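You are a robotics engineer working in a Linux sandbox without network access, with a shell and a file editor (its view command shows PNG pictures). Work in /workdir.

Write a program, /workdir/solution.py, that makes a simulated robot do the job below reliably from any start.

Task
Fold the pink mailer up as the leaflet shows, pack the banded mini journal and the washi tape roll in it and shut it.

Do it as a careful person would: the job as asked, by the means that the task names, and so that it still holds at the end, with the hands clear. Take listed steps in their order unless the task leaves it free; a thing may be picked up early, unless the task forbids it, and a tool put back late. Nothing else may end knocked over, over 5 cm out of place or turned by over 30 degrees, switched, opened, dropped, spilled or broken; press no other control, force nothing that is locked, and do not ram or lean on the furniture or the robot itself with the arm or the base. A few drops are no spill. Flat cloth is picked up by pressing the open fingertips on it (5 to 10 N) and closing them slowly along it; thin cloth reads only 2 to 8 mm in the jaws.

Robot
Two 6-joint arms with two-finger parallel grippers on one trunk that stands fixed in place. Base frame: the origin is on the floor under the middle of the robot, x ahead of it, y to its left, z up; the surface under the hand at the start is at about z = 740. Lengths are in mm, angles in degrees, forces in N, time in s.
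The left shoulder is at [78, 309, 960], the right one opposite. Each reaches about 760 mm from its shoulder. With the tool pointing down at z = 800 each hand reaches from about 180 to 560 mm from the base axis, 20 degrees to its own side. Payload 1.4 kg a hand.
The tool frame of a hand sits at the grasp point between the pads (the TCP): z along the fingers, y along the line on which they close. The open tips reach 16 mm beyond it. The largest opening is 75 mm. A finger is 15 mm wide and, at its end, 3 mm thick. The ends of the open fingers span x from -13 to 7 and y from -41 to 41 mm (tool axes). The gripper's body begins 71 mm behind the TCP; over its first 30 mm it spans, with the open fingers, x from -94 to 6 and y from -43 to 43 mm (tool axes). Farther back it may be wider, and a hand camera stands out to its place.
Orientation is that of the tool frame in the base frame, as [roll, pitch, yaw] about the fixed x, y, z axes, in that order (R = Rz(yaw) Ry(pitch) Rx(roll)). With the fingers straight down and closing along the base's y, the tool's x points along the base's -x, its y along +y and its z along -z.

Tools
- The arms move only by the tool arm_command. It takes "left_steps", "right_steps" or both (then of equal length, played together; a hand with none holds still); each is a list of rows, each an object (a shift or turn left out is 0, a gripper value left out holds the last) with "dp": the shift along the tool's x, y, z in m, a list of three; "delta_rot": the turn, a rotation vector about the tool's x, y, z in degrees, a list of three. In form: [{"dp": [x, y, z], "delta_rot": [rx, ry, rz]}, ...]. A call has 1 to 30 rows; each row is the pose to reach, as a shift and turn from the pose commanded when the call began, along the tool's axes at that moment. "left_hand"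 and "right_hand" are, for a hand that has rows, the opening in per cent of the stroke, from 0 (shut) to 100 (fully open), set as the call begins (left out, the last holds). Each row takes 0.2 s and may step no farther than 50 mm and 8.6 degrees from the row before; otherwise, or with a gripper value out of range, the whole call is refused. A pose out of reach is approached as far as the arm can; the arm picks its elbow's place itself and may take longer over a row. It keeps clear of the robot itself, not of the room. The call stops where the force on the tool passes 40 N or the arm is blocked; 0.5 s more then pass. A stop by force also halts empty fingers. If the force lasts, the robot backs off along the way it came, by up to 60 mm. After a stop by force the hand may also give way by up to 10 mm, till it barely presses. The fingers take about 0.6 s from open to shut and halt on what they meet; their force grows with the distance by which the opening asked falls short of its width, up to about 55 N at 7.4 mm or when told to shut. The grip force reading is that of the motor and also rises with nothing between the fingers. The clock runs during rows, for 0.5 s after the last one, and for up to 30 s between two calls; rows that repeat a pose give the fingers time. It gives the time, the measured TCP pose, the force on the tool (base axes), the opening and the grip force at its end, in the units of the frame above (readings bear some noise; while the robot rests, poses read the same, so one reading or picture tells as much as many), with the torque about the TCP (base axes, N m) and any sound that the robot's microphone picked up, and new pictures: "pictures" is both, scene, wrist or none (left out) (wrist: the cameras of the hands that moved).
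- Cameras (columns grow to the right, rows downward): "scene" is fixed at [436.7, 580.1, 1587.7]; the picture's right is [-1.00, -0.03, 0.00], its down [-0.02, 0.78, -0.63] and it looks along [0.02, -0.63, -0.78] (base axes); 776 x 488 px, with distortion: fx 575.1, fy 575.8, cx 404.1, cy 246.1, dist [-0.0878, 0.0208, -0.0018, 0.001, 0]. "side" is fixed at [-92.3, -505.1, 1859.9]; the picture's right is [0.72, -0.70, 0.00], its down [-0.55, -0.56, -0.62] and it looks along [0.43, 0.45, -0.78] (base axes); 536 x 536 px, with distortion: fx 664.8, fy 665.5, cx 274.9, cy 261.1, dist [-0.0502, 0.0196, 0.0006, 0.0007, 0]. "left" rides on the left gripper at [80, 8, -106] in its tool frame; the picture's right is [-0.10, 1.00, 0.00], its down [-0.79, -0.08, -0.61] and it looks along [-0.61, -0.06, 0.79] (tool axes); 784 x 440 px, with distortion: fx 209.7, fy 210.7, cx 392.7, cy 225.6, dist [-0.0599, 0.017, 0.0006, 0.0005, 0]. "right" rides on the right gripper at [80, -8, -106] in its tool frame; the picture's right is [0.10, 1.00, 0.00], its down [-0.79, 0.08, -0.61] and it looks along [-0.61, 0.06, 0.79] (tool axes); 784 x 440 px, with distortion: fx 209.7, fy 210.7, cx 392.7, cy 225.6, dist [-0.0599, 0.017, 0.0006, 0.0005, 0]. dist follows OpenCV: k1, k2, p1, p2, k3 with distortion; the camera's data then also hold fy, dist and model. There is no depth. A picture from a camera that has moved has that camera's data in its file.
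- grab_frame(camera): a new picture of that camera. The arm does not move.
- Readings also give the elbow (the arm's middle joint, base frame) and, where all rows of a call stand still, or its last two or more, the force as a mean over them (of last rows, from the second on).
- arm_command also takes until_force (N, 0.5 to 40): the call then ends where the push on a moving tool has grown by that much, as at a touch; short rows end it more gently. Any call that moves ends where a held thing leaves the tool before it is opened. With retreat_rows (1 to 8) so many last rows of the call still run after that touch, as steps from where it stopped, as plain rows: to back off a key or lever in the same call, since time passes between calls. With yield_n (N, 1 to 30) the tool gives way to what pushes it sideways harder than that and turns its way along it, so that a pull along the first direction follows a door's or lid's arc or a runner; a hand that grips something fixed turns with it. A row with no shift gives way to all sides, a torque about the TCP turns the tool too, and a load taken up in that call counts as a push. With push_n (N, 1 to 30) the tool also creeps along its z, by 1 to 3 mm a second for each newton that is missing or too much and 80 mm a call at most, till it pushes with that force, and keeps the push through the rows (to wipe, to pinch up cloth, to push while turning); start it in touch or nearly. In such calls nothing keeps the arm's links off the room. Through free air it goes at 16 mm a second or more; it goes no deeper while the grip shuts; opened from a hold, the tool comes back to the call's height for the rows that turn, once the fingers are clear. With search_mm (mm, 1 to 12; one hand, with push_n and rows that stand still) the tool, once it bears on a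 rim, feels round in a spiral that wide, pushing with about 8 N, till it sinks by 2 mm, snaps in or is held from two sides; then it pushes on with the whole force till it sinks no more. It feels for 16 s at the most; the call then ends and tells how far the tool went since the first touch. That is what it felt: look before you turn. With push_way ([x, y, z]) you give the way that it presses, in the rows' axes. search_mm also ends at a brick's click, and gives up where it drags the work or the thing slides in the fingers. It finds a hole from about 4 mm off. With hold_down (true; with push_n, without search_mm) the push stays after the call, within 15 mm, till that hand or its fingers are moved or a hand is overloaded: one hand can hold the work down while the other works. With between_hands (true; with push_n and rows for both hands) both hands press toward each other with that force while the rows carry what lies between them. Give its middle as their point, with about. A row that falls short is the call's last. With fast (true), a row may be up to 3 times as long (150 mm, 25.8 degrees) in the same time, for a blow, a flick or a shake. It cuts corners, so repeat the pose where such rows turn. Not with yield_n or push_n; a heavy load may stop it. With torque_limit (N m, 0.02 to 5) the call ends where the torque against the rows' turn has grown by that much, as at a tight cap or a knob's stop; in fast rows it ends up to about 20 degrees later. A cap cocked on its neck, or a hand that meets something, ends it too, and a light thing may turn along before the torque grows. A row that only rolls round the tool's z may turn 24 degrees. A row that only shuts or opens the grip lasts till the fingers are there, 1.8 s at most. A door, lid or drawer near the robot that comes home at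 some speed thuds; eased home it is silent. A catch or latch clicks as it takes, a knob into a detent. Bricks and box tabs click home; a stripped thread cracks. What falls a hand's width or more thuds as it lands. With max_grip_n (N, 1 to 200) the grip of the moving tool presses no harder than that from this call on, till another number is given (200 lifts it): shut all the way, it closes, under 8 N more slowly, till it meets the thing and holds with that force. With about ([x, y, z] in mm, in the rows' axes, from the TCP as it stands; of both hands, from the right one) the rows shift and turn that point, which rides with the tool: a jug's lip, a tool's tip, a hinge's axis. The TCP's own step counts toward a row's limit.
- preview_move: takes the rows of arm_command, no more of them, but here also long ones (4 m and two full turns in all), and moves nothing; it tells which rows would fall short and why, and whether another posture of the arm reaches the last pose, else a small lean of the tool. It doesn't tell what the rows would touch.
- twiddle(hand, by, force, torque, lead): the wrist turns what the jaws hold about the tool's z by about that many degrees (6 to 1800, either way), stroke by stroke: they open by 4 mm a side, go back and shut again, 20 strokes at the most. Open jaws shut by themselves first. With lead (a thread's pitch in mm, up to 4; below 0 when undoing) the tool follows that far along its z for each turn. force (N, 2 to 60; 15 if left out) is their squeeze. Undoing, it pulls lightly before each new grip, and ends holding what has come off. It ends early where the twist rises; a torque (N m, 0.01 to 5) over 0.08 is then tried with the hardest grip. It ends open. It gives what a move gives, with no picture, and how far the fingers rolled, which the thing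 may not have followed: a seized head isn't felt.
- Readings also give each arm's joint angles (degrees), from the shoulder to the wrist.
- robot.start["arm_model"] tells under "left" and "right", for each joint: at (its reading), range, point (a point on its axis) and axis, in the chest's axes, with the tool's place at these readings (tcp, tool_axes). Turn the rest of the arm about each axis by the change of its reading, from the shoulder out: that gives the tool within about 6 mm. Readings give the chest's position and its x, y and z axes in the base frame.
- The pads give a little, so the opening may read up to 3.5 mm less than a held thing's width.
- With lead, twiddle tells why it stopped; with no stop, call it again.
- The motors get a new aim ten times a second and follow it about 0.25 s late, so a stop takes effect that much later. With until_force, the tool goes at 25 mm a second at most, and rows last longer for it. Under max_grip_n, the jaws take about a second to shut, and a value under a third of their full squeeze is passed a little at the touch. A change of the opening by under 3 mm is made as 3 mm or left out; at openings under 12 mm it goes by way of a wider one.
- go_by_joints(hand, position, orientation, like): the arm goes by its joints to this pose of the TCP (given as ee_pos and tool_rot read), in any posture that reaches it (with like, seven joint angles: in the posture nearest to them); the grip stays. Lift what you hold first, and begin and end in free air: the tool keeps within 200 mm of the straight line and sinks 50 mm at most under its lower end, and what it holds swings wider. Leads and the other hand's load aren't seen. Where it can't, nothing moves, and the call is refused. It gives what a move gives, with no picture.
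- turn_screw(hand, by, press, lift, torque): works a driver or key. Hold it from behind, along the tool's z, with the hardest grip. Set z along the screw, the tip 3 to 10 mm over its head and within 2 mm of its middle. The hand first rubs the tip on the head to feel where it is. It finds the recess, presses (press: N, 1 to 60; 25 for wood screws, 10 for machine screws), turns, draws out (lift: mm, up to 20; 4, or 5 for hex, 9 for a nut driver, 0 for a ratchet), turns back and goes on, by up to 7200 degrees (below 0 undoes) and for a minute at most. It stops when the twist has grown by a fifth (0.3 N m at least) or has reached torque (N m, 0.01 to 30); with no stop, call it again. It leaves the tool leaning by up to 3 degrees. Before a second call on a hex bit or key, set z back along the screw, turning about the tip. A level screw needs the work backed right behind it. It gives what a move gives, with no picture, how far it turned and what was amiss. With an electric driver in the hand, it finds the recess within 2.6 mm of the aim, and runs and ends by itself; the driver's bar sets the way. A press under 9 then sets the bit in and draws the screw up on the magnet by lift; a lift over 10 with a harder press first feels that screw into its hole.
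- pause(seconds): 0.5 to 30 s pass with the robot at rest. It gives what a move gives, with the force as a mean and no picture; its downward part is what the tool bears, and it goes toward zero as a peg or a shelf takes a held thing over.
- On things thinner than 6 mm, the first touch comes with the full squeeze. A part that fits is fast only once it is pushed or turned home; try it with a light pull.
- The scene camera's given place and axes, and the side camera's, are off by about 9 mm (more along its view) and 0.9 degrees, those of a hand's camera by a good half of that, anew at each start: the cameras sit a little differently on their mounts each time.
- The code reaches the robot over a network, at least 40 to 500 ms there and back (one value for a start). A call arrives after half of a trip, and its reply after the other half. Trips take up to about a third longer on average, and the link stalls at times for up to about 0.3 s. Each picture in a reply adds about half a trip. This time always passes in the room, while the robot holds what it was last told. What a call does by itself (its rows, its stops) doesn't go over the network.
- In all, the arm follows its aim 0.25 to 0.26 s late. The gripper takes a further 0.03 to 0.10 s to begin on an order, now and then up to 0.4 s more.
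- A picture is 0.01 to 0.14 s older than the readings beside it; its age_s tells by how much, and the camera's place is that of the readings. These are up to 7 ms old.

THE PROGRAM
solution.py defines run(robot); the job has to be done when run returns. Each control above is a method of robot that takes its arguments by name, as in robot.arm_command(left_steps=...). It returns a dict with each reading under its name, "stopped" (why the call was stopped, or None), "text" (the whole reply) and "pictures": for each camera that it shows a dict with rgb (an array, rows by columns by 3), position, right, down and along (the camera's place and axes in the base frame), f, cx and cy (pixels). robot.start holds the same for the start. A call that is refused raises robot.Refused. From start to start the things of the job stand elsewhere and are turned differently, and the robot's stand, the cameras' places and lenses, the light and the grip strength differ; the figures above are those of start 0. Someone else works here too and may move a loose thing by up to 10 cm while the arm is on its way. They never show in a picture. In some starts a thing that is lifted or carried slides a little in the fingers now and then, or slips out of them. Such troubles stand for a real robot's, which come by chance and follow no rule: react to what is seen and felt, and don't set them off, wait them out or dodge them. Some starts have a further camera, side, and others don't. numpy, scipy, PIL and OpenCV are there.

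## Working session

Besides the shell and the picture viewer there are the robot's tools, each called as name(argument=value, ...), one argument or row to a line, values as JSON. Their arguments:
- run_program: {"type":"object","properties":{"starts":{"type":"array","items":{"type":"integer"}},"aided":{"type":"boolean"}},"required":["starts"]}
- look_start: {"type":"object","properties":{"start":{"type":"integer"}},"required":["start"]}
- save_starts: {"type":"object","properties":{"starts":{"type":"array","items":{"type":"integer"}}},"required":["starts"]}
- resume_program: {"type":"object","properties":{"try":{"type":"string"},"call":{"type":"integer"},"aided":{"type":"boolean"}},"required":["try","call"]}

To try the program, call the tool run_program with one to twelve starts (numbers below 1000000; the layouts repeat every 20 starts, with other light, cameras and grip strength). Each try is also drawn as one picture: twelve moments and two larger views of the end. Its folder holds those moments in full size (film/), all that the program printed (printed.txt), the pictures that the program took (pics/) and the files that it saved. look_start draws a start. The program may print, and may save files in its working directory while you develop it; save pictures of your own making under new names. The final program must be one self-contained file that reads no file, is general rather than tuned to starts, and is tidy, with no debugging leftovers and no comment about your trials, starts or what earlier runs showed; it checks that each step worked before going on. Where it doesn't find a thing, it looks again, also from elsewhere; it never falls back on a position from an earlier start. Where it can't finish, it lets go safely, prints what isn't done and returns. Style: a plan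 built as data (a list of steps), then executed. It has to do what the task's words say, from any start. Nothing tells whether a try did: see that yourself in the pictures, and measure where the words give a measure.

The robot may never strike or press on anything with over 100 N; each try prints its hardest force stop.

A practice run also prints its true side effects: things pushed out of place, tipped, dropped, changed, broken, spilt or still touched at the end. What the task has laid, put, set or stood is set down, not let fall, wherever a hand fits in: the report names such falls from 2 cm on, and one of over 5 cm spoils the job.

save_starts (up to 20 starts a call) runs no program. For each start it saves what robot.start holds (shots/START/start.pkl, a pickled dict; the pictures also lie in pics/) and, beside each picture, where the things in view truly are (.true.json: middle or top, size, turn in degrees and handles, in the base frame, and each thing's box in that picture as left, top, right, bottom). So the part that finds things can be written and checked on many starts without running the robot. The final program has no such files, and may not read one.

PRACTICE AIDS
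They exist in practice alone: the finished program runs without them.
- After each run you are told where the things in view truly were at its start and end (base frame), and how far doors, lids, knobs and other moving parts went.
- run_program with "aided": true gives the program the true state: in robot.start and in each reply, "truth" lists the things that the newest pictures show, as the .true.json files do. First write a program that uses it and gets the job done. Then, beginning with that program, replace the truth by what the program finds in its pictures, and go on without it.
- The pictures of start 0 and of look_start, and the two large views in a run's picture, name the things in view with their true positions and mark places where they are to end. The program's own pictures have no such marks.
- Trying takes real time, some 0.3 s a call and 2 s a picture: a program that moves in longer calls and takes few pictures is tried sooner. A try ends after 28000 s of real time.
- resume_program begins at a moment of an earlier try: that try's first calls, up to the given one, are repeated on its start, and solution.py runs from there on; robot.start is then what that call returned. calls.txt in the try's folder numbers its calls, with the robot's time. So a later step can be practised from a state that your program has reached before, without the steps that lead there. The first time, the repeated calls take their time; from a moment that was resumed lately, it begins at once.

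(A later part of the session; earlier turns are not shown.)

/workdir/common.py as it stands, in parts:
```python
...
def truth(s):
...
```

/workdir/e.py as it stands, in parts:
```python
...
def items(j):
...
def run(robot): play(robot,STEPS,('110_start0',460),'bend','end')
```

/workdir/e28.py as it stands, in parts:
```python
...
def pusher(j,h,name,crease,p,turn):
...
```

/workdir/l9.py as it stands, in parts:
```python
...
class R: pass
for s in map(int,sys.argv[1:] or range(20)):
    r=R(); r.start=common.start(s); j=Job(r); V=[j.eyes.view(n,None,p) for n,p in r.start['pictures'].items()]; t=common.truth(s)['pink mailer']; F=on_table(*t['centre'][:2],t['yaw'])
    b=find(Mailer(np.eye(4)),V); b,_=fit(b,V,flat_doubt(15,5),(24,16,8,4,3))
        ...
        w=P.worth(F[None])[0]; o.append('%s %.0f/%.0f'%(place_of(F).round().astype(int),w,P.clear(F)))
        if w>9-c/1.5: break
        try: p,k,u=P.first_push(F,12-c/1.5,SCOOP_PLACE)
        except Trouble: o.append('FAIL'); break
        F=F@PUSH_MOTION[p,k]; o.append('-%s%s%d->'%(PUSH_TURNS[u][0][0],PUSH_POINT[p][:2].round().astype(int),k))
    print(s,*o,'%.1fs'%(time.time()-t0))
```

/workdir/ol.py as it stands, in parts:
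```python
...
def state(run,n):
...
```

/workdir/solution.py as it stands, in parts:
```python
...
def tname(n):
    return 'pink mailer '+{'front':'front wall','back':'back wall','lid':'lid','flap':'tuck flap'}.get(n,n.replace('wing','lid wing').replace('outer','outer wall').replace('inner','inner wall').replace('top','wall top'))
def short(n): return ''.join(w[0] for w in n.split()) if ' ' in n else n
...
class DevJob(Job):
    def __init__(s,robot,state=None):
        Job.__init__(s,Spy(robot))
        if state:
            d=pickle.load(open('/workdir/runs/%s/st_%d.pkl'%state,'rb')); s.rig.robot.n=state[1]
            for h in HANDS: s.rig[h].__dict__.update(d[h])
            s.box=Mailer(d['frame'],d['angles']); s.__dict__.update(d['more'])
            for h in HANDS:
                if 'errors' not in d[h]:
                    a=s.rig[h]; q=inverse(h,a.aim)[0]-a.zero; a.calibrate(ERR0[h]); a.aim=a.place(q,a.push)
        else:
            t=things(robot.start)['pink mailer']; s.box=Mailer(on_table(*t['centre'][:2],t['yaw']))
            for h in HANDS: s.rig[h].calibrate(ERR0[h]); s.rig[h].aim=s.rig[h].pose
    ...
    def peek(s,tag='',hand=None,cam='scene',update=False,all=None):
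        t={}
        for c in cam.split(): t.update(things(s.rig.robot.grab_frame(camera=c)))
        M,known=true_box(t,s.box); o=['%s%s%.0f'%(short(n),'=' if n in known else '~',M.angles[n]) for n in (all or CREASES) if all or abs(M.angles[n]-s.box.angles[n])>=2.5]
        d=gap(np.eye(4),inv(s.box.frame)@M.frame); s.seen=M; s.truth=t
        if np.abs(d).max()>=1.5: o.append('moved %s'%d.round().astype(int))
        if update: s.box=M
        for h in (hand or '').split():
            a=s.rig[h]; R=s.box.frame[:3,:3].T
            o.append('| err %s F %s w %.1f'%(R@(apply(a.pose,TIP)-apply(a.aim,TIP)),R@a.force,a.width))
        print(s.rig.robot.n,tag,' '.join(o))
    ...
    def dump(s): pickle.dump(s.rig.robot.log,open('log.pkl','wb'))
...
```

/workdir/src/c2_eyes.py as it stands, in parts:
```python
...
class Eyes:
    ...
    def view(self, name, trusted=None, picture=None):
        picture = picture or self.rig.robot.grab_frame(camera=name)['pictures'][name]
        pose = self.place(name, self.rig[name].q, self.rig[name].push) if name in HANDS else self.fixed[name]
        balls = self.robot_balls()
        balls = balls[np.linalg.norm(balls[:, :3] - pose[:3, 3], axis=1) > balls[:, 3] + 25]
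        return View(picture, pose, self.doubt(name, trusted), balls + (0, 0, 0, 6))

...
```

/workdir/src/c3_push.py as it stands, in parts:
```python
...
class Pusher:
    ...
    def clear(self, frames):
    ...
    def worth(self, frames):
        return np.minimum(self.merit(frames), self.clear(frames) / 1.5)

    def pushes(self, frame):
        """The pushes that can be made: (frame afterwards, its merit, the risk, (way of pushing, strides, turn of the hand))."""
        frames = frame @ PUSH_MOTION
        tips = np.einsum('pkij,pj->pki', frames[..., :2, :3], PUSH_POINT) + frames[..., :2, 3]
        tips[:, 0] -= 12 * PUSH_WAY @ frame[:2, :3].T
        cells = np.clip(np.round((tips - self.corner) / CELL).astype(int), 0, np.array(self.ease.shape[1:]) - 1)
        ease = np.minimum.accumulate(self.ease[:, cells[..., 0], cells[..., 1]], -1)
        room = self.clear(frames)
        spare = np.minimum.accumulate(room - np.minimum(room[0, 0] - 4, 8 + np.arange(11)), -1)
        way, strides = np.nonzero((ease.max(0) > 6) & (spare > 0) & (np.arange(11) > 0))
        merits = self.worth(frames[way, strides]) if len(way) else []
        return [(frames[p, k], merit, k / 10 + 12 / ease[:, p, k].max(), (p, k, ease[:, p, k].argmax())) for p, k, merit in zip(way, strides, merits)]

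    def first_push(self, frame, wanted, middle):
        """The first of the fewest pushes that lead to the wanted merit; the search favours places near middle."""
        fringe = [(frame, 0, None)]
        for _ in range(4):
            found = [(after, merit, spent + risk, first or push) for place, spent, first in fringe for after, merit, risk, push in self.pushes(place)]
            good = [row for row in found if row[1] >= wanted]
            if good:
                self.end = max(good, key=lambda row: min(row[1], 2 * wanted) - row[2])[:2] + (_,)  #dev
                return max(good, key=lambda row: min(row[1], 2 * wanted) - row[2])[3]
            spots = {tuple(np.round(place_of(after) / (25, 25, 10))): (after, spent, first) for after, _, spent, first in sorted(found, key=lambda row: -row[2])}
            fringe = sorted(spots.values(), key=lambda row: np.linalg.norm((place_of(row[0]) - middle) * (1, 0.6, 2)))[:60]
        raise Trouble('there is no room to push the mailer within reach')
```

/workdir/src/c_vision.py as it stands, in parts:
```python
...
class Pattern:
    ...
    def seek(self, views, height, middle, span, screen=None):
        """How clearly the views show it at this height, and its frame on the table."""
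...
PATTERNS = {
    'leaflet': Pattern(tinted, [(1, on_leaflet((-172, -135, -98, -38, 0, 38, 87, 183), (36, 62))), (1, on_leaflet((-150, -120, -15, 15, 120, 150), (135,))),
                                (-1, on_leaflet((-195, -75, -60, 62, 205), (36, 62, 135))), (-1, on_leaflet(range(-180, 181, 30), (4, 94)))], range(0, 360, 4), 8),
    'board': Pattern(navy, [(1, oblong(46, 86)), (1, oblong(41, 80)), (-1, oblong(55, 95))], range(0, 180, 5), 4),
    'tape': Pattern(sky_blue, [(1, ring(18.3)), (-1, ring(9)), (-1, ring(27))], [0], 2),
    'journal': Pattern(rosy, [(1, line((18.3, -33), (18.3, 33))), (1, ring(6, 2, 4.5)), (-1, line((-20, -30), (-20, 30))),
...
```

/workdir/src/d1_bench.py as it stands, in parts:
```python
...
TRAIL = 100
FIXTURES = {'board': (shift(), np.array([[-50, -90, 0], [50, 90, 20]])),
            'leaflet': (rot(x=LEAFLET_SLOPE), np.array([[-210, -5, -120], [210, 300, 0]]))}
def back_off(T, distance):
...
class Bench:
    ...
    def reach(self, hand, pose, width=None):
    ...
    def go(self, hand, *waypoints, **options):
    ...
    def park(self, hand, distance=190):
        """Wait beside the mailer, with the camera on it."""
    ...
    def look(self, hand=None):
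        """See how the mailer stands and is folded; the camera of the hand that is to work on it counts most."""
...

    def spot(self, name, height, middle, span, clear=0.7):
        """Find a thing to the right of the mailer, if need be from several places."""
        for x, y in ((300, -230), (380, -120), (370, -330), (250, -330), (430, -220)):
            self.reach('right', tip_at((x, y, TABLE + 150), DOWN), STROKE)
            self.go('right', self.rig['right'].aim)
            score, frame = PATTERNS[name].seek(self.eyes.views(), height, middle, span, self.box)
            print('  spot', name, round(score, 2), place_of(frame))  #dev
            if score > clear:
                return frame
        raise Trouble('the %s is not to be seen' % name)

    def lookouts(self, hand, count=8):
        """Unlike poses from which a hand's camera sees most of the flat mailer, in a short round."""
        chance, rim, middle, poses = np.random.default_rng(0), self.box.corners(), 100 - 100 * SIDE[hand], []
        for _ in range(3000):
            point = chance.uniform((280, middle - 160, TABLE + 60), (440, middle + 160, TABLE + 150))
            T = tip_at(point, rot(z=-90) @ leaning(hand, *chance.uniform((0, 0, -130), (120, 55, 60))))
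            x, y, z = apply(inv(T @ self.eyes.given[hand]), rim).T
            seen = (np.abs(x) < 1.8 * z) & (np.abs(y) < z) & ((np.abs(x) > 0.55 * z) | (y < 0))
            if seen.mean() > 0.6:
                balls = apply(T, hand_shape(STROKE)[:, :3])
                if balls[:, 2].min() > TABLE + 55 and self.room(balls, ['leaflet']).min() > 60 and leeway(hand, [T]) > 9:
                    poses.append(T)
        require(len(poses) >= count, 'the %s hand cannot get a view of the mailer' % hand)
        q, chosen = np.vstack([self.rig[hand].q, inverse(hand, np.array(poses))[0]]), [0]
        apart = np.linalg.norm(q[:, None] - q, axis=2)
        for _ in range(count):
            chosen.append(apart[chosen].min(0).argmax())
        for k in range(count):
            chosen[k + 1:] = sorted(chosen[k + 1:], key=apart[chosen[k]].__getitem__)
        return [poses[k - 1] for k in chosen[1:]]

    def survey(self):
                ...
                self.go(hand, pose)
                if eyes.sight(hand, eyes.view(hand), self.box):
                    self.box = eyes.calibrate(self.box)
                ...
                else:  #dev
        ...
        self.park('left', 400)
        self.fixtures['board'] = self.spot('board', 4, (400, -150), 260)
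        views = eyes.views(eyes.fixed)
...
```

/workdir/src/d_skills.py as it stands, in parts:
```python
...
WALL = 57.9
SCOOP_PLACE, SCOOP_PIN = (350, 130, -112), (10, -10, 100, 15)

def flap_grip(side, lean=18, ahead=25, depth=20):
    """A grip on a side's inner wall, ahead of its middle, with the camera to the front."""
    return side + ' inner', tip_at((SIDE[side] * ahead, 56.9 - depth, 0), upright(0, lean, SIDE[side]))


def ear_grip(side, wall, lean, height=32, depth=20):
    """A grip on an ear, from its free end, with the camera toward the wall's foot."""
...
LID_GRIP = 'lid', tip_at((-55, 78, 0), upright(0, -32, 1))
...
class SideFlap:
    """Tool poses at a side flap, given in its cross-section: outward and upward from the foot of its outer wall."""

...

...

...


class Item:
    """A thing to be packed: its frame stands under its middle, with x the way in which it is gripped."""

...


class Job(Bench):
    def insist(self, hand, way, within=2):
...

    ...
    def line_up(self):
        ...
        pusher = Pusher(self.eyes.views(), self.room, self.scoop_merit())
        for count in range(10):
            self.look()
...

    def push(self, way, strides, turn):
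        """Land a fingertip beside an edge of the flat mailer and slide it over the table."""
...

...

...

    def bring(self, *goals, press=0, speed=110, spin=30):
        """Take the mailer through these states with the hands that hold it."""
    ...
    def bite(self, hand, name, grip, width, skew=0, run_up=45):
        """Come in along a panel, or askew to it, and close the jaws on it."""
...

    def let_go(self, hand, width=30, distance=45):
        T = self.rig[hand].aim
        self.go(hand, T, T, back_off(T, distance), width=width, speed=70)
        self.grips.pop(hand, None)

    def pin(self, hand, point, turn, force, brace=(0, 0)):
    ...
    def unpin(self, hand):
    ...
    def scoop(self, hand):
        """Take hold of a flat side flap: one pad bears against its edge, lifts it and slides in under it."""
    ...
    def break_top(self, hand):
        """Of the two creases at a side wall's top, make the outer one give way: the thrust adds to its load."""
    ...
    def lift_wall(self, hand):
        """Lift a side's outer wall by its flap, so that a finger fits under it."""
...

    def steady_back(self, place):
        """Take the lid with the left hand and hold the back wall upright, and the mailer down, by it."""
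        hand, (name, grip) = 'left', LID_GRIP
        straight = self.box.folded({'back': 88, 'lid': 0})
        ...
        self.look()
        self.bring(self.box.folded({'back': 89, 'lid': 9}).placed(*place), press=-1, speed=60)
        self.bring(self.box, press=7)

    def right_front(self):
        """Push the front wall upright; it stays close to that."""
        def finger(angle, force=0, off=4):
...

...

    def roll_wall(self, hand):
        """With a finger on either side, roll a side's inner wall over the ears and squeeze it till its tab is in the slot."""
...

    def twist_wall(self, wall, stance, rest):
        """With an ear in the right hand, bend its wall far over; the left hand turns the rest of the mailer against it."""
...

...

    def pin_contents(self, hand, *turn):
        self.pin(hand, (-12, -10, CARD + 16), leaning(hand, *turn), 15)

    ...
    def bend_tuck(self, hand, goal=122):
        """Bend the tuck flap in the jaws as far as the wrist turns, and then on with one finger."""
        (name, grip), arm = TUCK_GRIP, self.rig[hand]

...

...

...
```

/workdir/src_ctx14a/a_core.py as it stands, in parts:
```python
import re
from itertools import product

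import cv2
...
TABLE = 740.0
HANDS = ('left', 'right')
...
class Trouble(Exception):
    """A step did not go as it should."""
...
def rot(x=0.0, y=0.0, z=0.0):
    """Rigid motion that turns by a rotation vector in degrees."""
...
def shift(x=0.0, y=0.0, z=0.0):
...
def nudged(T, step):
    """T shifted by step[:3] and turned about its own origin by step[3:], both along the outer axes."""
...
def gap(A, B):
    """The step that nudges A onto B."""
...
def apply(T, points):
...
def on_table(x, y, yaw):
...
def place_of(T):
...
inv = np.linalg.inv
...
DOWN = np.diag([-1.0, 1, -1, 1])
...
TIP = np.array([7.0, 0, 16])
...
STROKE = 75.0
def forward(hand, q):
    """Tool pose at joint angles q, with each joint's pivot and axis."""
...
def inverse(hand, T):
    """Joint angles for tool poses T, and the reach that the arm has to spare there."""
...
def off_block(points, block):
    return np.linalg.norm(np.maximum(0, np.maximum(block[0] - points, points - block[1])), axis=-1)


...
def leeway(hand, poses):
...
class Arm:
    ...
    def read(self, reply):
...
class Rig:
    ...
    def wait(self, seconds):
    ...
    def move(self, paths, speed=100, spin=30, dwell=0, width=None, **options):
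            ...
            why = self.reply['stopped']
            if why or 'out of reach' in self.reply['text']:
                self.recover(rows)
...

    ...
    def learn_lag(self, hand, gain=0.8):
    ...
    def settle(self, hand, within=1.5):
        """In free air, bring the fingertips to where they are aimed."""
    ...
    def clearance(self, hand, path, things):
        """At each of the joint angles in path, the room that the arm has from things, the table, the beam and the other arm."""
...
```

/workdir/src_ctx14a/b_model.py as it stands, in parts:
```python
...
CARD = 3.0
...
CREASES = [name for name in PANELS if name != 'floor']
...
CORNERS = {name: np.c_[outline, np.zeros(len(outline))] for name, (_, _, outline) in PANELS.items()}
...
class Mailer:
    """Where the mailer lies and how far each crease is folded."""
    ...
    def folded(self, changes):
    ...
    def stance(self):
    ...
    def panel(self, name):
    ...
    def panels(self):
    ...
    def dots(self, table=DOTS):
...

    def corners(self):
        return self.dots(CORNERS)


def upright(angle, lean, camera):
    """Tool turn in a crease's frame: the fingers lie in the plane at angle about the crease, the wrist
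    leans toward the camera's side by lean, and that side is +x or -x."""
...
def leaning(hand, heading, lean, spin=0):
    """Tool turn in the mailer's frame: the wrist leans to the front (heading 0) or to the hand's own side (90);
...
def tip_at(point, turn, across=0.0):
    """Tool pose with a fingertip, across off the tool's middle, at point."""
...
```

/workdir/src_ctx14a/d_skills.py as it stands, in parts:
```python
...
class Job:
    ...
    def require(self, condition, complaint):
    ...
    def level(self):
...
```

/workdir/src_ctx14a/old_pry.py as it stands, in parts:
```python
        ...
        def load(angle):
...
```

```bash
cd /workdir && python3 - <<'E'
p='/workdir/src/c3_push.py'; s=open(p).read()
a=s.index('    def first_push(')
s=s[:a]+'''    def first_push(self, frame, wanted, middle):
        """The worth that a few pushes attain, up to the wanted one, and the first of them; the search favours places near middle."""
        fringe, best = [(frame, 0, None)], (-np.inf, -np.inf, None)
        for _ in range(4):
            found = [(after, worth, spent + risk, first or push) for place, spent, first in fringe for after, worth, risk, push in self.pushes(place)]
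            best = max([best] + [(min(worth, wanted + 8) - spent, worth, first) for _, worth, spent, first in found], key=lambda row: row[0])
            if best[1] >= wanted:
                break
            spots = {tuple(np.round(place_of(after) / (25, 25, 10))): (after, spent, first) for after, _, spent, first in sorted(found, key=lambda row: -row[2])}
            fringe = sorted(spots.values(), key=lambda row: np.linalg.norm((place_of(row[0]) - middle) * (1, 0.6, 2)))[:60]
        return min(best[1], wanted), best[2]
'''
s=s.replace('self.clear(frames) / 1.5','3 + self.clear(frames)').replace('8 + np.arange(11)','3 + 0.7 * np.arange(11)')
open(p,'w').write(s)
p='/workdir/src/d_skills.py'; s=open(p).read()
a=s.index('        for count in range(10):'); b=s.index('    def push(')
s=s[:a]+'''        for count in range(12):
            self.look()
            worth = pusher.worth(self.level()[None])[0]
            attainable, push = (worth, None) if worth > 9 else pusher.first_push(self.level(), 12, SCOOP_PLACE)
            print('  worth %.0f of %.0f' % (worth, attainable), place_of(self.box.frame))  #dev
            if worth > max(3.3, attainable - 3 - count / 2):
                return
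            require(attainable > 3.3, 'there is no room to push the mailer within reach')
            self.push(*push)
        raise Trouble('the mailer did not come within reach')

'''+s[b:]
s=s.replace("(10, -10, 100, 15)","(10, -10, 110, 15)")
open(p,'w').write(s)
p='l9.py'; s=open(p).read()
s=s.replace('''        if w>9-c/1.5: break
        try: p,k,u=P.first_push(F,12-c/1.5,SCOOP_PLACE)
        except Trouble: o.append('FAIL'); break
''','''        at,push=(w,None) if w>9 else P.first_push(F,12,SCOOP_PLACE)
        if w>max(3.3,at-3-c/2): break
        if at<3.3: o.append('FAIL'); break
        p,k,u=push
''')
open(p,'w').write(s)
E
python3 l9.py 2 5 6 10 19 16; sed -i 's/for hd,ln,sp in .*/for hd,ln,sp in ((110,35,0),):/' l8.py; python3 l8.py
```

```text
2 [291 130 -55] -11/37 -l[137 -75]4-> [276 190 -69] -9/34 -l[137 -75]4-> [276 252 -82] -6/32 -l[-130  170]8-> [ 291  221 -116] 1/14 -l[-214   27]1-> [ 289  207 -118] 3/14 -l[ -60 -113]1-> [ 301  207 -122] 10/7 36.3s
5 [ 305  217 -126] 4/23 -l[ -60 -113]3-> [ 340  212 -138] -25/11 -l[-137  -75]4-> [ 308  174 -122] 12/11 6.6s
6 [235 214 -99] -6/67 -l[-180  -51]5-> [ 269  231 -119] -4/58 -l[ -60 -113]4-> [ 323  173 -121] 15/25 7.0s
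10 [364 108 -19] -42/13 -l[214  27]5-> [273 147 -27] -55/51 -l[-130  170]10-> [313 104 -67] -6/33 -l[-180  -51]9-> [ 356  155 -103] 12/12 11.4s
19 [260 226 -88] -6/35 -l[-180  -51]10-> [ 333  214 -126] -1/43 -l[-214  -27]2-> [ 317  190 -120] 13/13 6.8s
16 [428 204 -94] -2/0 -l[-137   75]8-> [ 403   65 -106] 3/0 -l[-137   75]10-> [ 332  -96 -122] 20/21 7.2s
110 35 0
-105  13/33/15  22/32/15  32/32/15  44/30/15 |  13/40/15  22/38/15  31/36/15  42/33/15 |  13/35/15  22/34/15  20/32/15   9/29/15 |
-125   7/36/15  16/33/15  26/30/15  38/26/15 |   8/35/15  17/32/15  27/29/15  39/25/15 |  10/24/15  19/23/15  26/22/15  16/19/15 |
```

```bash
cd /workdir && python3 - <<'E'
p='/workdir/src/a_core.py'; s=open(p).read()
s=s.replace('''    return np.linalg.norm(np.maximum(0, np.maximum(block[0] - points, points - block[1])), axis=-1)
''','''    """How far points lie outside a block between two corners; below zero inside it."""
    beyond = np.maximum(block[0] - points, points - block[1])
    return np.linalg.norm(np.maximum(beyond, 0), axis=-1) + np.minimum(beyond.max(-1), 0)
''')
s=s.replace("import re\n","import re\nfrom collections import namedtuple\n")
open(p,'w').write(s)
p='/workdir/src/d1_bench.py'; s=open(p).read()
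s=s.replace("[[-50, -90, 0], [50, 90, 20]]","[[-50, -90, -50], [50, 90, 20]]")
a=s.index('    def spot('); b=s.index('    def lookouts(')
s=s[:a]+'''    def spot(self, seek):
        """The frame of a thing that seek(views) finds to the right of the mailer, if need be from several places."""
        for x, y in ((300, -230), (380, -150), (370, -330), (250, -330), (430, -220)):
            self.reach('right', tip_at((x, y, TABLE + 150), DOWN), STROKE)
            self.go('right', self.rig['right'].aim)
            score, frame = seek(self.eyes.views())
            print('  spot', round(score, 2), place_of(frame))  #dev
            if score > 0.7:
                return frame
        raise Trouble('it is not to be seen')

    def stand(self, box, x, y, *stance):
        """The mailer at a stance, or as much to the left of it as keeps it off the order board."""
        for aside in range(0, 31, 5):
            placed = box.placed(x, y + aside, *stance)
            if self.room(placed.dots(), ['board']).min() > 8:
                break
        return placed

'''+s[b:]
s=s.replace("self.spot('board', 4, (400, -150), 260)","self.spot(lambda views: PATTERNS['board'].seek(views, 4, (400, -150), 260, self.box))")
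open(p,'w').write(s)

p='/workdir/src/d_skills.py'; s=open(p).read()
a=s.index('class Item:'); b=s.index('class Job(')
s=s[:a]+'''# An item's size, the turns at which it is gripped, how far behind its middle and how hard, and its place across the floor.
Item = namedtuple('Item', 'width length turns offset squeeze place')
ITEMS = {'tape': Item(42, 42, range(0, 360, 15), 2, 10, 32), 'journal': Item(53, 74, (0, 180), 17, 35, -26)}

# For a wall: the stances on the way to its ear, the lean and skew of the bite, the stance of the twist and those after it.
TWISTS = {'back': ([(360, 220, -98, 35)], 20, 18, (357, 130, -98, 5, -7, 86), [(360, 220, -98, 35)]),
          'front': ([(365, 222, -80, 0, 0, 15), (368, 225, -62, -33)], 40, 8, (340, 115, -101, 20, 5, 115), [(375, 205, -90, 0, 0, 30), (375, 205, -90)])}


'''+s[b:]
a=s.index('    def twist_wall('); b=s.index('    def pin_contents(')
s=s[:a]+'''    def take_flap(self, hand):
        """Take a side flap by its inner wall."""
        if hand in self.grips:
            return
        if self.box.corners_of(hand + ' inner')[:, 2].max() > TABLE + 30:
            self.bite(hand, *flap_grip(hand), 30)
        else:
            self.scoop(hand)

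    def crease_flap(self, hand):
        self.take_flap(hand)
        self.break_top(hand)

    def twist_wall(self, wall):
        """With an ear in the right hand, bend its wall far over; the left hand turns the rest of the mailer against it."""
        ear, (before, lean, skew, stance, after) = 'right %s ear' % wall, TWISTS[wall]
        if wall == 'back':
            self.bring(self.box.placed(*place_of(self.box.frame), 20))
        self.bring(*[self.stand(self.box, *place) for place in before])
        self.look()
        self.bite('right', *ear_grip('right', wall, lean), 55, skew)
        self.bring(self.box.folded({wall: 160, ear: -8}).placed(*stance))
        self.peek('twisted', 'right')  #dev
        self.rig.wait(22)
        self.bring(*[self.stand(self.box.folded({wall: 86, ear: 0}), *place) for place in after])
        self.let_go('right')

    def prepare_wall(self, hand, crease):
        self.take_flap(hand)
        if crease:
            self.break_top(hand)
        self.lift_wall(hand)

    def roll_right_wall(self):
        self.right_front()
        self.roll_wall('right')

    def move_by_lid(self, *place):
        """Slide the mailer to a place with the hand that holds its lid."""
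        self.park('right')
        self.bring(self.stand(self.box.folded({'lid': 2}), *place), press=-1)
        self.look()
        self.rig.learn_lag('left')
        self.bring(self.stand(self.box.folded({'lid': 0}), *place), press=-1)
        self.rig['left'].lag *= 0.3

    def seek_item(self, name, views, middle, span):
        """How clearly the views show an item near middle, and the frame under it."""
        found = []
        for base in (4, 0):
            score, frame = PATTERNS[name].seek(views, 16 + base, middle, span, self.box)
            if (self.room(frame[:3, 3], ['board']) < 0) == (base > 0):
                found.append((score, shift(z=base) @ frame))
        return max(found, key=lambda row: row[0], default=(0, frame))

    def grasp(self, name, frame):
        """The pose in which the right hand takes an item most easily."""
        item, card = ITEMS[name], cKDTree(self.box.dots())

        def pose(turn, lean):
            return frame @ rot(z=turn) @ tip_at((0, -item.offset, 4), leaning('right', 0, lean))

        def ease(way):
            poses = [shift(z=z) @ pose(*way) for z in (0, 45)]
            q = inverse('right', np.array(poses))[0]
            room = self.rig.clearance('right', q, lambda points: np.minimum(card.query(points)[0], self.room(points, ['leaflet'])))[:, -32:].min()
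            return min(12, leeway('right', poses), room) + way[1] / 10 - abs(q[0, 5]) / 100

        return pose(*max(product(item.turns, (29, 22, 15)), key=ease))

    def pick(self, name):
        item = ITEMS[name]
        frame = self.spot(lambda views: self.seek_item(name, views, self.fixtures['board'][:2, 3], 100))
        for _ in range(4):
            self.reach('right', shift(z=45) @ self.grasp(name, frame), STROKE)
            self.go('right', self.rig['right'].aim)
            score, seen = self.seek_item(name, self.eyes.views(), frame[:2, 3], 30)
            print('  hover', round(score, 2), place_of(seen))  #dev
            require(score > 0.6, 'the %s is no longer there' % name)
            T, frame = self.grasp(name, seen), seen
            if np.linalg.norm(gap(shift(z=45) @ T, self.rig['right'].aim)) < 25:
                break
        self.go('right', shift(z=45) @ T, shift(z=20) @ T, speed=70)
        self.rig.settle('right', 1)
        self.go('right', T, speed=25)
        self.go('right', T, width=0, max_grip_n=item.squeeze, dwell=7)
        self.go('right', shift(z=35) @ T, speed=70)

    def pack(self, name):
        """Set an item down on the floor; it is carried low, and the hand leans to the front, away from the lid."""
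        hand, item, arm = 'right', ITEMS[name], self.rig['right']

        def over(height, x=item.place):
            return self.level() @ tip_at((x, -19 - height / 20, CARD + 4 + height), leaning(hand, 0, 29))

        def carry(*poses, speed):
            self.go(hand, *poses, speed=speed)
            require(abs(arm.width - item.width) < 6, 'the %s is not in the hand' % name)

        self.pick(name)
        gate = over(36, 155)
        halfway = forward(hand, inverse(hand, np.array([arm.aim, gate]))[0].mean(0))[0]
        middle = (apply(arm.aim, TIP) + apply(gate, TIP)) / 2 + self.level()[:3, 0] * 25
        carry(shift(*middle - apply(halfway, TIP)) @ halfway, gate, speed=120)
        self.look(hand)
        carry(over(36, 155), over(74, 140), over(74), over(45), speed=100)
        self.rig.settle(hand)
        carry(over(12), speed=50)
        self.rig.settle(hand, 1)
        self.go(hand, over(-1), speed=14, dwell=1)
        self.peek('down', hand)  #dev
        self.go(hand, over(0), width=item.width + 7, dwell=3)
        self.go(hand, over(75), shift(z=15) @ back_off(over(75), 30), speed=60)

'''+s[b:]
s=s.replace("self.bring(self.box.folded({'back': 89, 'lid': 9}).placed(*place), press=-1, speed=60)","self.bring(self.stand(self.box.folded({'back': 89, 'lid': 9}), *place), press=-1, speed=60)")
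s=s.replace('''    def steady_back(self, place):''','''    def steady_back(self, hand, *place):''').replace("hand, (name, grip) = 'left', LID_GRIP","name, grip = LID_GRIP")
s=s.replace('''    def let_go(self, hand, width=30, distance=45):
        T = self.rig[hand].aim
''','''    def let_go(self, hand):
        T, (width, distance) = self.rig[hand].aim, (40, 70) if self.grips[hand][0] == 'lid' else (30, 45)
''').replace("        self.grips.pop(hand, None)\n","        del self.grips[hand]\n")
open(p,'w').write(s)
p='/workdir/src/b_model.py'; s=open(p).read()
s=s.replace('''    def corners(self):
        return self.dots(CORNERS)
''','''    def corners(self):
        return self.dots(CORNERS)

    def corners_of(self, name):
        return apply(self.panel(name), CORNERS[name])
''')
open(p,'w').write(s)
E
cat > src/e_plan.py <<'E'


# ---------------------------------------------------------------- the plan
# A step's hold is how one hand keeps the mailer meanwhile; hold and action are a method of Job with its arguments.

Step = namedtuple('Step', 'title hold action')

BY_FLAP = Job.take_flap, 'left'
BY_LID = Job.steady_back, 'left', 378, 200, -88
LEFT_ON_FLOOR = Job.pin_floor, 'left', -30, -21
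RIGHT_ON_FLOOR = Job.pin_floor, 'right', 25, -15, 60

PLAN = [
    Step('survey', None, (Job.survey,)),
    Step('line', None, (Job.line_up,)),
    Step('scoop1', (Job.pin_floor, 'right', *SCOOP_PIN), (Job.crease_flap, 'left')),
    Step('back', BY_FLAP, (Job.twist_wall, 'back')),
    Step('front', BY_FLAP, (Job.twist_wall, 'front')),
    Step('rbe', LEFT_ON_FLOOR, (Job.poke_ear, 'right', 'back')),
    Step('rfe', LEFT_ON_FLOOR, (Job.poke_ear, 'right', 'front')),
    Step('scoop2', LEFT_ON_FLOOR, (Job.prepare_wall, 'right', True)),
    Step('stand', LEFT_ON_FLOOR, (Job.stand_wall, 'right')),
    Step('roll', BY_LID, (Job.roll_right_wall,)),
    Step('move', BY_LID, (Job.move_by_lid, 400, 92, -87)),
    Step('lbe', RIGHT_ON_FLOOR, (Job.poke_ear, 'left', 'back')),
    Step('lfe', RIGHT_ON_FLOOR, (Job.poke_ear, 'left', 'front')),
    Step('lift', RIGHT_ON_FLOOR, (Job.prepare_wall, 'left', False)),
    Step('stand2', RIGHT_ON_FLOOR, (Job.stand_wall, 'left')),
    Step('roll2', (Job.pin_wall, 'right', -12, 85, 35, 35), (Job.roll_wall, 'left')),
    Step('pack1', None, (Job.pack, 'tape')),
    Step('pack2', None, (Job.pack, 'journal')),
    Step('wing1', (Job.pin_contents, 'right', 80, 41, 29), (Job.fold_wing, 'left')),
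    Step('wing2', (Job.pin_contents, 'left', 68, 30, 31), (Job.fold_wing, 'right')),
    Step('bend', (Job.pin_wall, 'left', -5, 54, 48, -59), (Job.bend_tuck, 'right')),
    Step('shut', (Job.pin_wall, 'left', -5, 54, 48, -59), (Job.shut_lid, 'right')),
    Step('end', None, (Job.wait_clear,)),
]


def change_hold(job, old, new):
    if old:
        job.release(old[1])
    for hand in HANDS:
        if hand not in job.grips and not (new and hand == new[1]) and old:
            job.park(hand)
    if new:
        if old and old[1] == new[1]:
            job.look()
        new[0](job, *new[1:])
E
cat >> src/d_skills.py <<'E'

    def release(self, hand):
        if hand in self.grips:
            self.let_go(hand)
        elif hand in self.pins:
            self.unpin(hand)

    def wait_clear(self):
        self.rig.wait(20)
E
cat > src/dev.py <<'E'


# ---------------------------------------------------------------- development only
import pickle, os, sys, time, builtins, traceback
np.set_printoptions(precision=1, suppress=True, linewidth=200)
def print(*a):
    with open('log.txt','a') as f: builtins.print(*a,file=f)
def things(r):
    t=r.get('truth')
    if isinstance(t,dict): t=t.get('things',t)
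    return {x['name']:x for x in t or []}
def tname(n):
    return 'pink mailer '+{'front':'front wall','back':'back wall','lid':'lid','flap':'tuck flap'}.get(n,n.replace('wing','lid wing').replace('outer','outer wall').replace('inner','inner wall').replace('top','wall top'))
def short(n): return ''.join(w[0] for w in n.split()) if ' ' in n else n
def true_box(t,box):
    from scipy.optimize import least_squares
    known=[n for n in CREASES if tname(n) in t]; ang={n:t[tname(n)]['now'] if n in known else box.angles[n] for n in CREASES}
    free=[n for n in CREASES if n not in known]
    def make(x): return Mailer(nudged(box.frame,x[:6]),{**ang,**{n:ang[n]+v for n,v in zip(free,x[6:])}})
    def res(x):
        M=make(x); P=M.panels(); r=[0.02*x]
        if 'pink mailer' in t: r.append(apply(M.frame,[0,0,1.5])-t['pink mailer']['centre']-[0,0,0.3])
        for n in known:
            c=t[tname(n)]; H=P[n]; p=np.array(c['pivot'])-H[:3,3]+[0,0,0.3]; ax=np.array(c['axis'])
            r+=[(p@H[:3,1:3])*0.7,60*np.cross(ax,H[:3,0])]
        return np.concatenate(r)
    return make(least_squares(res,np.zeros(6+len(free)),diff_step=None,x_scale=1,max_nfev=6).x),known
class Spy:
    def __init__(s,robot,n=0): s.r=robot; s.n=n; s.start=robot.start; s.Refused=robot.Refused; s.truth={}
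    def __getattr__(s,k):
        def f(**a):
            r=getattr(s.r,k)(**a); s.n+=1
            if k=='grab_frame': s.truth.update(things(r))
            if r.get('stopped'): print(s.n,'STOP',r['stopped'][:70])
            for l in r['text'].split('\n'):
                if 'out of reach' in l or 'sound' in l or 'heard' in l: print(s.n,'!!',l[:150])
            return r
        return f
def pack_view(v): return dict(pic={**{k:x for k,x in v.picture.items() if k!='rgb'}},png=cv2.imencode('.png',v.picture['rgb'])[1],pose=v.pose.copy(),doubt=v.doubt,balls=v.balls)
PEEK=''; CHEAT=True
class DevJob(Job):
    def __init__(s,robot,state=None):
        Job.__init__(s,Spy(robot)); s.gauge=np.eye(4); s.step=''; s.hold=None; s.cheats=0
        if state:
            d=pickle.load(open('/workdir/runs/%s/st_%d.pkl'%state,'rb')); s.rig.robot.n=state[1]
            for h in HANDS: s.rig[h].__dict__.update(d[h])
            s.box=s.seen=Mailer(d['frame'],d['angles']); s.__dict__.update(d['more']); s.eyes.__dict__.update(d['eyes'])
        raw=s.eyes.views
        def views(*a,**k):
            s.rig.robot.truth={}; V=raw(*a,**k); s.shots=[pack_view(v) for v in V]; return V
        s.eyes.views=views
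    def mark(s,tag=''):
        n=s.rig.robot.n; d={h:s.rig[h].__dict__ for h in HANDS}
        d.update(frame=s.box.frame,angles=s.box.angles,more={k:v for k,v in s.__dict__.items() if k not in ('rig','box','seen','eyes','shots','hold')},eyes={k:v for k,v in s.eyes.__dict__.items() if k not in ('rig','views')})
        pickle.dump(d,open('st_%d.pkl'%n,'wb')); print('MARK',n,tag,'t=%.0f'%s.rig.reply['time'],s.box.stance().round().astype(int),' '.join('%s=%.0f'%(short(n),a) for n,a in s.box.angles.items() if abs(a)>2))
    def true(s):
        M,known=true_box(s.rig.robot.truth,Mailer(inv(s.gauge)@s.box.frame,s.box.angles)); return Mailer(s.gauge@M.frame,M.angles),known
    def diff(s,M,known,all=None,least=2.5):
        o=['%s%s%.0f%s'%(short(n),'=' if n in known else '~',M.angles[n],'' if all else '(%.0f)'%s.box.angles[n]) for n in (all or CREASES) if all or abs(M.angles[n]-s.box.angles[n])>=least]
        d=gap(np.eye(4),inv(s.box.frame)@M.frame)
        if np.abs(d).max()>=1.5: o.append('off %s'%d.round().astype(int))
        return o,d
    def peek(s,tag='',hand=None,cam='scene',all=None):
        o=[]
        if PEEK=='all' or s.step in PEEK.split():
            s.rig.robot.truth={}
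            for c in cam.split(): s.rig.robot.grab_frame(camera=c)
            o=s.diff(*s.true(),all)[0]
        for h in (hand or '').split():
            a=s.rig[h]; R=s.box.frame[:3,:3].T
            o.append('| err %s F %s w %.1f'%(R@(apply(a.pose,TIP)-apply(a.aim,TIP)),R@a.force,a.width))
        print(' ',s.rig.robot.n,tag,' '.join(o))
    def survey(s):
        Job.survey(s); t=s.rig.robot.truth.get('pink mailer')
        if t: s.gauge=s.box.frame@inv(on_table(*t['centre'][:2],t['yaw'])); print('  gauge',place_of(s.box.frame)-[*t['centre'][:2],t['yaw']],'miss',s.eyes.miss.std().round(2))
    def look(s,hand=None):
        prior,before,grips=s.box,s.seen,dict(s.grips); Job.look(s,hand)
        if not s.rig.robot.truth: return
        M,known=s.true(); o,d=s.diff(M,known,least=4); n=s.rig.robot.n
        pickle.dump(dict(shots=s.shots,prior=(prior.frame,prior.angles),before=(before.frame,before.angles),true=(M.frame,M.angles),known=known,held=bool(grips),hand=hand,step=s.step),open('look_%04d.pkl'%n,'wb'))
        bad=[k for k in known if abs(M.angles[k]-s.box.angles[k])>6]; far=np.abs(d[:3]).max()>5 or np.abs(d[3:]).max()>2.5
        print(' ',n,'look',' '.join(o),'CHEAT'*bool(CHEAT and (bad or far)))
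        if CHEAT and (bad or far):
            s.cheats+=1; s.box=Mailer(M.frame if far else s.box.frame,M.angles)
            if not s.grips: s.box=s.box.placed(*place_of(s.box.frame))
            s.seen=s.box; s.grips={h:(k,inv(s.box.panel(k))@s.rig[h].pose) for h,(k,_) in s.grips.items()}
def play(robot,state=None,first=None,last=None):
    j=DevJob(robot,state); names=[p.title for p in PLAN]; t0=time.time()
    i0=names.index(first) if first else 0; i1=names.index(last)+1 if last else len(PLAN); hold=PLAN[i0-1].hold if i0 else None
    try:
        for p in PLAN[i0:i1]:
            j.step=p.title
            if p.hold!=hold: change_hold(j,hold,p.hold); hold=p.hold
            p.action[0](j,*p.action[1:]); j.look(); j.mark(p.title)
        builtins.print('done',j.cheats,'cheats %.0fs'%(time.time()-t0))
    except Exception as e:
        print(traceback.format_exc()[-600:]); builtins.print('FAILED',j.step,j.rig.robot.n,repr(e)[:80]); j.eyes.views()
E
cat > mk.sh <<'E'
#!/bin/sh
cd /workdir; cat src/a_core.py src/b_model.py src/c_vision.py src/c2_eyes.py src/c3_push.py src/d1_bench.py src/d_skills.py src/e_plan.py src/dev.py $1 > solution.py; python3 -c "import solution"
E
cat > go.sh <<'E'
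#!/bin/sh
# go.sh TRY CALL first last [PEEK steps] [extra python]
cd /workdir
if [ "$1" = "-" ]; then st=None; else st="('$1',$2)"; fi
printf "PEEK='$5'\n$6\ndef run(robot): play(robot,$st,'$3','$4')\n" > e.py; ./mk.sh e.py
E
python3 l9.py 16; ./go.sh - 0 survey scoop1 scoop1
```

```text
16 [428 204 -94] -2/-3 -l[103 197]5-> [ 380  234 -113] 4/44 -l[-214  -27]2-> [ 369  216 -106] 19/18 7.8s
```

run_program(
  starts=[4,10,2],
  aided=true,
)

```text
start 4: the program ran to its end; ended at 174 s after 146 calls; force stops 0; side effects: mailer is still touched; mailer left inner is still touched; picture: runs/115_start4/film.png
truly, at the start (base frame, mm): pink mailer middle [291.0, 92.0, 741.0], turned -105.0 degrees; banded mini journal middle [354.0, -211.0, 752.0], turned 8.0 degrees; pink mailer inside top [295.0, 91.0, 743.0], turned -105.0 degrees; washi tape roll middle [361.0, -305.0, 752.0], turned -176.0 degrees; pink mailer front wall middle [214.0, 112.0, 741.0], turned to 0.0 degrees (shut 90.0, open 0.0); pink mailer right outer wall middle [261.0, -22.0, 741.0], turned to -0.0 degrees (shut 90.0, open 0.0); pink mailer right front ear middle [187.0, 8.0, 741.0], turned to -0.0 degrees (shut 90.0, open 0.0); pink mailer back wall middle [369.0, 71.0, 741.0], turned to -0.0 degrees (shut 90.0, open 0.0); pink mailer right wall top middle [253.0, -53.0, 741.0], turned to -0.0 degrees (shut 90.0, open 0.0); pink mailer right back ear middle [340.0, -32.0, 741.0], turned to 0.0 degrees (shut 90.0, open 0.0); pink mailer left front ear middle [242.0, 216.0, 741.0], turned to -0.0 degrees (shut 90.0, open 0.0); pink mailer left outer wall middle [321.0, 205.0, 741.0], turned to -0.0 degrees (shut 90.0, open 0.0); pink mailer right inner wall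 middle [245.0, -84.0, 741.0], turned to -0.0 degrees (shut 90.0, open 0.0); pink mailer left back ear middle [395.0, 175.0, 741.0], turned to 0.0 degrees (shut 90.0, open 0.0); pink mailer left wall top middle [329.0, 237.0, 741.0], turned to -0.0 degrees (shut 90.0, open 0.0); pink mailer lid middle [445.0, 51.0, 741.0], turned to -0.0 degrees (shut 90.0, open 0.0)
truly, at the end (base frame, mm): pink mailer middle [333.0, 80.0, 741.0], turned -125.0 degrees; banded mini journal middle [354.0, -211.0, 752.0], turned 8.0 degrees; pink mailer inside top [336.0, 77.0, 743.0], turned -125.0 degrees; washi tape roll middle [361.0, -305.0, 752.0], turned -176.0 degrees; pink mailer left inner wall middle [427.0, 215.0, 772.0], turned to 12.8 degrees (shut 90.0, open 0.0); pink mailer left wall top middle [417.0, 202.0, 745.0], turned to 46.1 degrees (shut 90.0, open 0.0); pink mailer front wall middle [267.0, 125.0, 742.0], turned to 0.1 degrees (shut 90.0, open 0.0); pink mailer left outer wall middle [399.0, 176.0, 742.0], turned to 0.8 degrees (shut 90.0, open 0.0); pink mailer back wall middle [399.0, 34.0, 742.0], turned to 0.0 degrees (shut 90.0, open 0.0); pink mailer left front ear middle [329.0, 213.0, 742.0], turned to 0.0 degrees (shut 90.0, open 0.0); pink mailer right outer wall middle [266.0, -17.0, 742.0], turned to 0.2 degrees (shut 90.0, open 0.0); pink mailer right front ear middle [206.0, 36.0, 742.0], turned to 0.1 degrees (shut 90.0, open 0.0); pink mailer right back ear middle [336.0, -54.0, 742.0], turned to 0.1 degrees (shut 90.0, open 0.0); pink mailer left back ear middle [459.0, 123.0, 742.0], turned to 0.0 degrees (shut 90.0, open 0.0); pink mailer right wall top middle [247.0, -44.0, 742.0], turned to -0.0 degrees (shut 90.0, open 0.0); pink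 mailer lid middle [464.0, -11.0, 742.0], turned to -0.0 degrees (shut 90.0, open 0.0)
truly, parts that move: pink mailer front wall turns from 90 (shut) to 0 (open) degrees: 0 at the start, 0 to 0.1 on the way, 0.1 at the end; pink mailer right outer wall turns from 90 (shut) to 0 (open) degrees: -0 at the start, -0 to 0.2 on the way, 0.2 at the end; pink mailer right front ear turns from 90 (shut) to 0 (open) degrees: -0 at the start, -0 to 0.1 on the way, 0.1 at the end; pink mailer back wall turns from 90 (shut) to 0 (open) degrees: -0 at the start, -0.1 to -0 on the way, 0 at the end; pink mailer right wall top turns from 90 (shut) to 0 (open) degrees: -0 at the start, -0 to -0 on the way, -0 at the end; pink mailer right back ear turns from 90 (shut) to 0 (open) degrees: 0 at the start, 0 to 0.1 on the way, 0.1 at the end; pink mailer left front ear turns from 90 (shut) to 0 (open) degrees: -0 at the start, -0 to -0 on the way, 0 at the end; pink mailer left outer wall turns from 90 (shut) to 0 (open) degrees: -0 at the start, -0 to 17.1 on the way, 0.8 at the end
done 2 cheats 141s

start 10: the program ran to its end; ended at 315 s after 212 calls; force stops 0; side effects: mailer is still touched; mailer left inner is still touched; picture: runs/115_start10/film.png
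truly, at the start (base frame, mm): pink mailer middle [364.0, 108.0, 741.0], turned -19.0 degrees; banded mini journal middle [519.0, -88.0, 752.0], turned 65.0 degrees; pink mailer inside top [366.0, 112.0, 743.0], turned -19.0 degrees; washi tape roll middle [603.0, -133.0, 752.0], turned -119.0 degrees; pink mailer left outer wall middle [253.0, 146.0, 741.0], turned to -0.0 degrees (shut 90.0, open 0.0); pink mailer left back ear middle [289.0, 218.0, 741.0], turned to 0.0 degrees (shut 90.0, open 0.0); pink mailer left wall top middle [223.0, 157.0, 741.0], turned to -0.0 degrees (shut 90.0, open 0.0); pink mailer back wall middle [391.0, 184.0, 741.0], turned to -0.0 degrees (shut 90.0, open 0.0); pink mailer left inner wall middle [193.0, 167.0, 741.0], turned to -0.0 degrees (shut 90.0, open 0.0); pink mailer left front ear middle [237.0, 68.0, 741.0], turned to -0.0 degrees (shut 90.0, open 0.0); pink mailer front wall middle [338.0, 32.0, 741.0], turned to 0.0 degrees (shut 90.0, open 0.0); pink mailer left lid wing middle [324.0, 291.0, 741.0], turned to 0.0 degrees (shut 90.0, open 0.0); pink mailer lid middle [416.0, 259.0, 741.0], turned to -0.0 degrees (shut 90.0, open 0.0); pink mailer right back ear middle [492.0, 148.0, 741.0], turned to 0.0 degrees (shut 90.0, open 0.0); pink mailer right outer wall middle [475.0, 70.0, 741.0], turned to -0.0 degrees (shut 90.0, open 0.0); pink mailer right front ear middle [440.0, -2.0, 741.0], turned to -0.0 degrees (shut 90.0, open 0.0)
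truly, at the end (base frame, mm): pink mailer middle [371.0, 167.0, 741.0], turned -108.0 degrees; banded mini journal middle [519.0, -88.0, 752.0], turned 65.0 degrees; pink mailer inside top [375.0, 166.0, 743.0], turned -108.0 degrees; washi tape roll middle [603.0, -133.0, 752.0], turned -119.0 degrees; pink mailer left inner wall middle [421.0, 325.0, 773.0], turned to 12.5 degrees (shut 90.0, open 0.0); pink mailer left wall top middle [416.0, 309.0, 746.0], turned to 45.0 degrees (shut 90.0, open 0.0); pink mailer front wall middle [295.0, 192.0, 742.0], turned to 0.3 degrees (shut 90.0, open 0.0); pink mailer left outer wall middle [407.0, 279.0, 743.0], turned to 2.0 degrees (shut 90.0, open 0.0); pink mailer back wall middle [448.0, 143.0, 742.0], turned to 0.0 degrees (shut 90.0, open 0.0); pink mailer left front ear middle [328.0, 294.0, 742.0], turned to 0.2 degrees (shut 90.0, open 0.0); pink mailer right outer wall middle [336.0, 55.0, 742.0], turned to 0.2 degrees (shut 90.0, open 0.0); pink mailer right front ear middle [264.0, 89.0, 742.0], turned to 0.1 degrees (shut 90.0, open 0.0); pink mailer right back ear middle [414.0, 41.0, 742.0], turned to 0.1 degrees (shut 90.0, open 0.0); pink mailer left back ear middle [479.0, 246.0, 742.0], turned to 0.0 degrees (shut 90.0, open 0.0); pink mailer right wall top middle [326.0, 24.0, 742.0], turned to 0.0 degrees (shut 90.0, open 0.0); pink mailer right inner wall middle [317.0, -6.0, 742.0], turned to 0.0 degrees (shut 90.0, open 0.0)
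truly, parts that move: pink mailer left outer wall turns from 90 (shut) to 0 (open) degrees: -0 at the start, -0 to 16.5 on the way, 2 at the end; pink mailer left back ear turns from 90 (shut) to 0 (open) degrees: 0 at the start, 0 to 0 on the way, 0 at the end; pink mailer left wall top turns from 90 (shut) to 0 (open) degrees: -0 at the start, -0 to 89 on the way, 45 at the end; pink mailer back wall turns from 90 (shut) to 0 (open) degrees: -0 at the start, -0.1 to 0.1 on the way, 0 at the end; pink mailer left inner wall turns from 90 (shut) to 0 (open) degrees: -0 at the start, -0 to 34.6 on the way, 12.5 at the end; pink mailer left front ear turns from 90 (shut) to 0 (open) degrees: -0 at the start, -0 to 0.2 on the way, 0.2 at the end; pink mailer front wall turns from 90 (shut) to 0 (open) degrees: 0 at the start, 0 to 0.3 on the way, 0.3 at the end; pink mailer left lid wing turns from 90 (shut) to 0 (open) degrees: 0 at the start, 0 to 0.1 on the way, -0 at the end
done 1 cheats 232s

start 2: the program ran to its end; ended at 343 s after 209 calls; force stops 0; side effects: none; picture: runs/115_start2/film.png
truly, at the start (base frame, mm): pink mailer middle [291.0, 130.0, 741.0], turned -55.0 degrees; banded mini journal middle [221.0, -142.0, 752.0], turned 58.0 degrees; pink mailer inside top [295.0, 133.0, 743.0], turned -55.0 degrees; washi tape roll middle [298.0, -198.0, 752.0], turned -126.0 degrees; pink mailer back wall middle [357.0, 177.0, 741.0], turned to -0.0 degrees (shut 90.0, open 0.0); pink mailer lid middle [422.0, 222.0, 741.0], turned to -0.0 degrees (shut 90.0, open 0.0); pink mailer left back ear middle [294.0, 264.0, 741.0], turned to 0.0 degrees (shut 90.0, open 0.0); pink mailer right back ear middle [418.0, 88.0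, 741.0], turned to 0.0 degrees (shut 90.0, open 0.0); pink mailer left lid wing middle [365.0, 303.0, 741.0], turned to 0.0 degrees (shut 90.0, open 0.0); pink mailer right lid wing middle [479.0, 142.0, 741.0], turned to 0.0 degrees (shut 90.0, open 0.0); pink mailer left outer wall middle [224.0, 226.0, 741.0], turned to -0.0 degrees (shut 90.0, open 0.0); pink mailer right outer wall middle [359.0, 34.0, 741.0], turned to -0.0 degrees (shut 90.0, open 0.0); pink mailer front wall middle [226.0, 84.0, 741.0], turned to 0.0 degrees (shut 90.0, open 0.0); pink mailer tuck flap middle [483.0, 266.0, 741.0], turned to -0.0 degrees (shut 90.0, open 0.0); pink mailer left wall top middle [205.0, 253.0, 741.0], turned to -0.0 degrees (shut 90.0, open 0.0); pink mailer right wall top middle [378.0, 8.0, 741.0], turned to -0.0 degrees (shut 90.0, open 0.0)
truly, at the end (base frame, mm): pink mailer middle [303.0, 207.0, 742.0], turned -124.0 degrees; banded mini journal middle [221.0, -142.0, 752.0], turned 58.0 degrees; pink mailer inside top [306.0, 204.0, 743.0], turned -124.0 degrees; washi tape roll middle [298.0, -198.0, 752.0], turned -126.0 degrees; pink mailer right lid wing middle [380.0, 36.0, 742.0], turned to -0.0 degrees (shut 90.0, open 0.0); pink mailer lid middle [435.0, 117.0, 742.0], turned to -0.0 degrees (shut 90.0, open 0.0); pink mailer tuck flap middle [497.0, 75.0, 742.0], turned to 0.0 degrees (shut 90.0, open 0.0); pink mailer right back ear middle [308.0, 73.0, 742.0], turned to 0.0 degrees (shut 90.0, open 0.0); pink mailer back wall middle [370.0, 161.0, 742.0], turned to 0.0 degrees (shut 90.0, open 0.0); pink mailer right outer wall middle [237.0, 109.0, 742.0], turned to 0.0 degrees (shut 90.0, open 0.0); pink mailer right wall top middle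 [219.0, 83.0, 742.0], turned to 0.1 degrees (shut 90.0, open 0.0); pink mailer left lid wing middle [490.0, 198.0, 742.0], turned to 0.0 degrees (shut 90.0, open 0.0); pink mailer right inner wall middle [201.0, 57.0, 742.0], turned to 0.0 degrees (shut 90.0, open 0.0); order board middle [254.0, -165.0, 742.0], turned 54.0 degrees; pink mailer left back ear middle [429.0, 251.0, 742.0], turned to 0.0 degrees (shut 90.0, open 0.0); pink mailer right front ear middle [177.0, 162.0, 742.0], turned to 0.0 degrees (shut 90.0, open 0.0)
truly, parts that move: pink mailer back wall turns from 90 (shut) to 0 (open) degrees: -0 at the start, -0 to -0 on the way, 0 at the end; pink mailer lid turns from 90 (shut) to 0 (open) degrees: -0 at the start, -0 to -0 on the way, -0 at the end; pink mailer left back ear turns from 90 (shut) to 0 (open) degrees: 0 at the start, 0 to 0 on the way, 0 at the end; pink mailer right back ear turns from 90 (shut) to 0 (open) degrees: 0 at the start, 0 to 0 on the way, 0 at the end; pink mailer left lid wing turns from 90 (shut) to 0 (open) degrees: 0 at the start, 0 to 0 on the way, 0 at the end; pink mailer right lid wing turns from 90 (shut) to 0 (open) degrees: 0 at the start, 0 to 0.5 on the way, -0 at the end; pink mailer left outer wall turns from 90 (shut) to 0 (open) degrees: -0 at the start, -0 to -0 on the way, 0 at the end; pink mailer right outer wall turns from 90 (shut) to 0 (open) degrees: -0 at the start, -0 to -0 on the way, 0 at the end
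FAILED scoop1 205 Trouble('an arm was stopped on its way')
```

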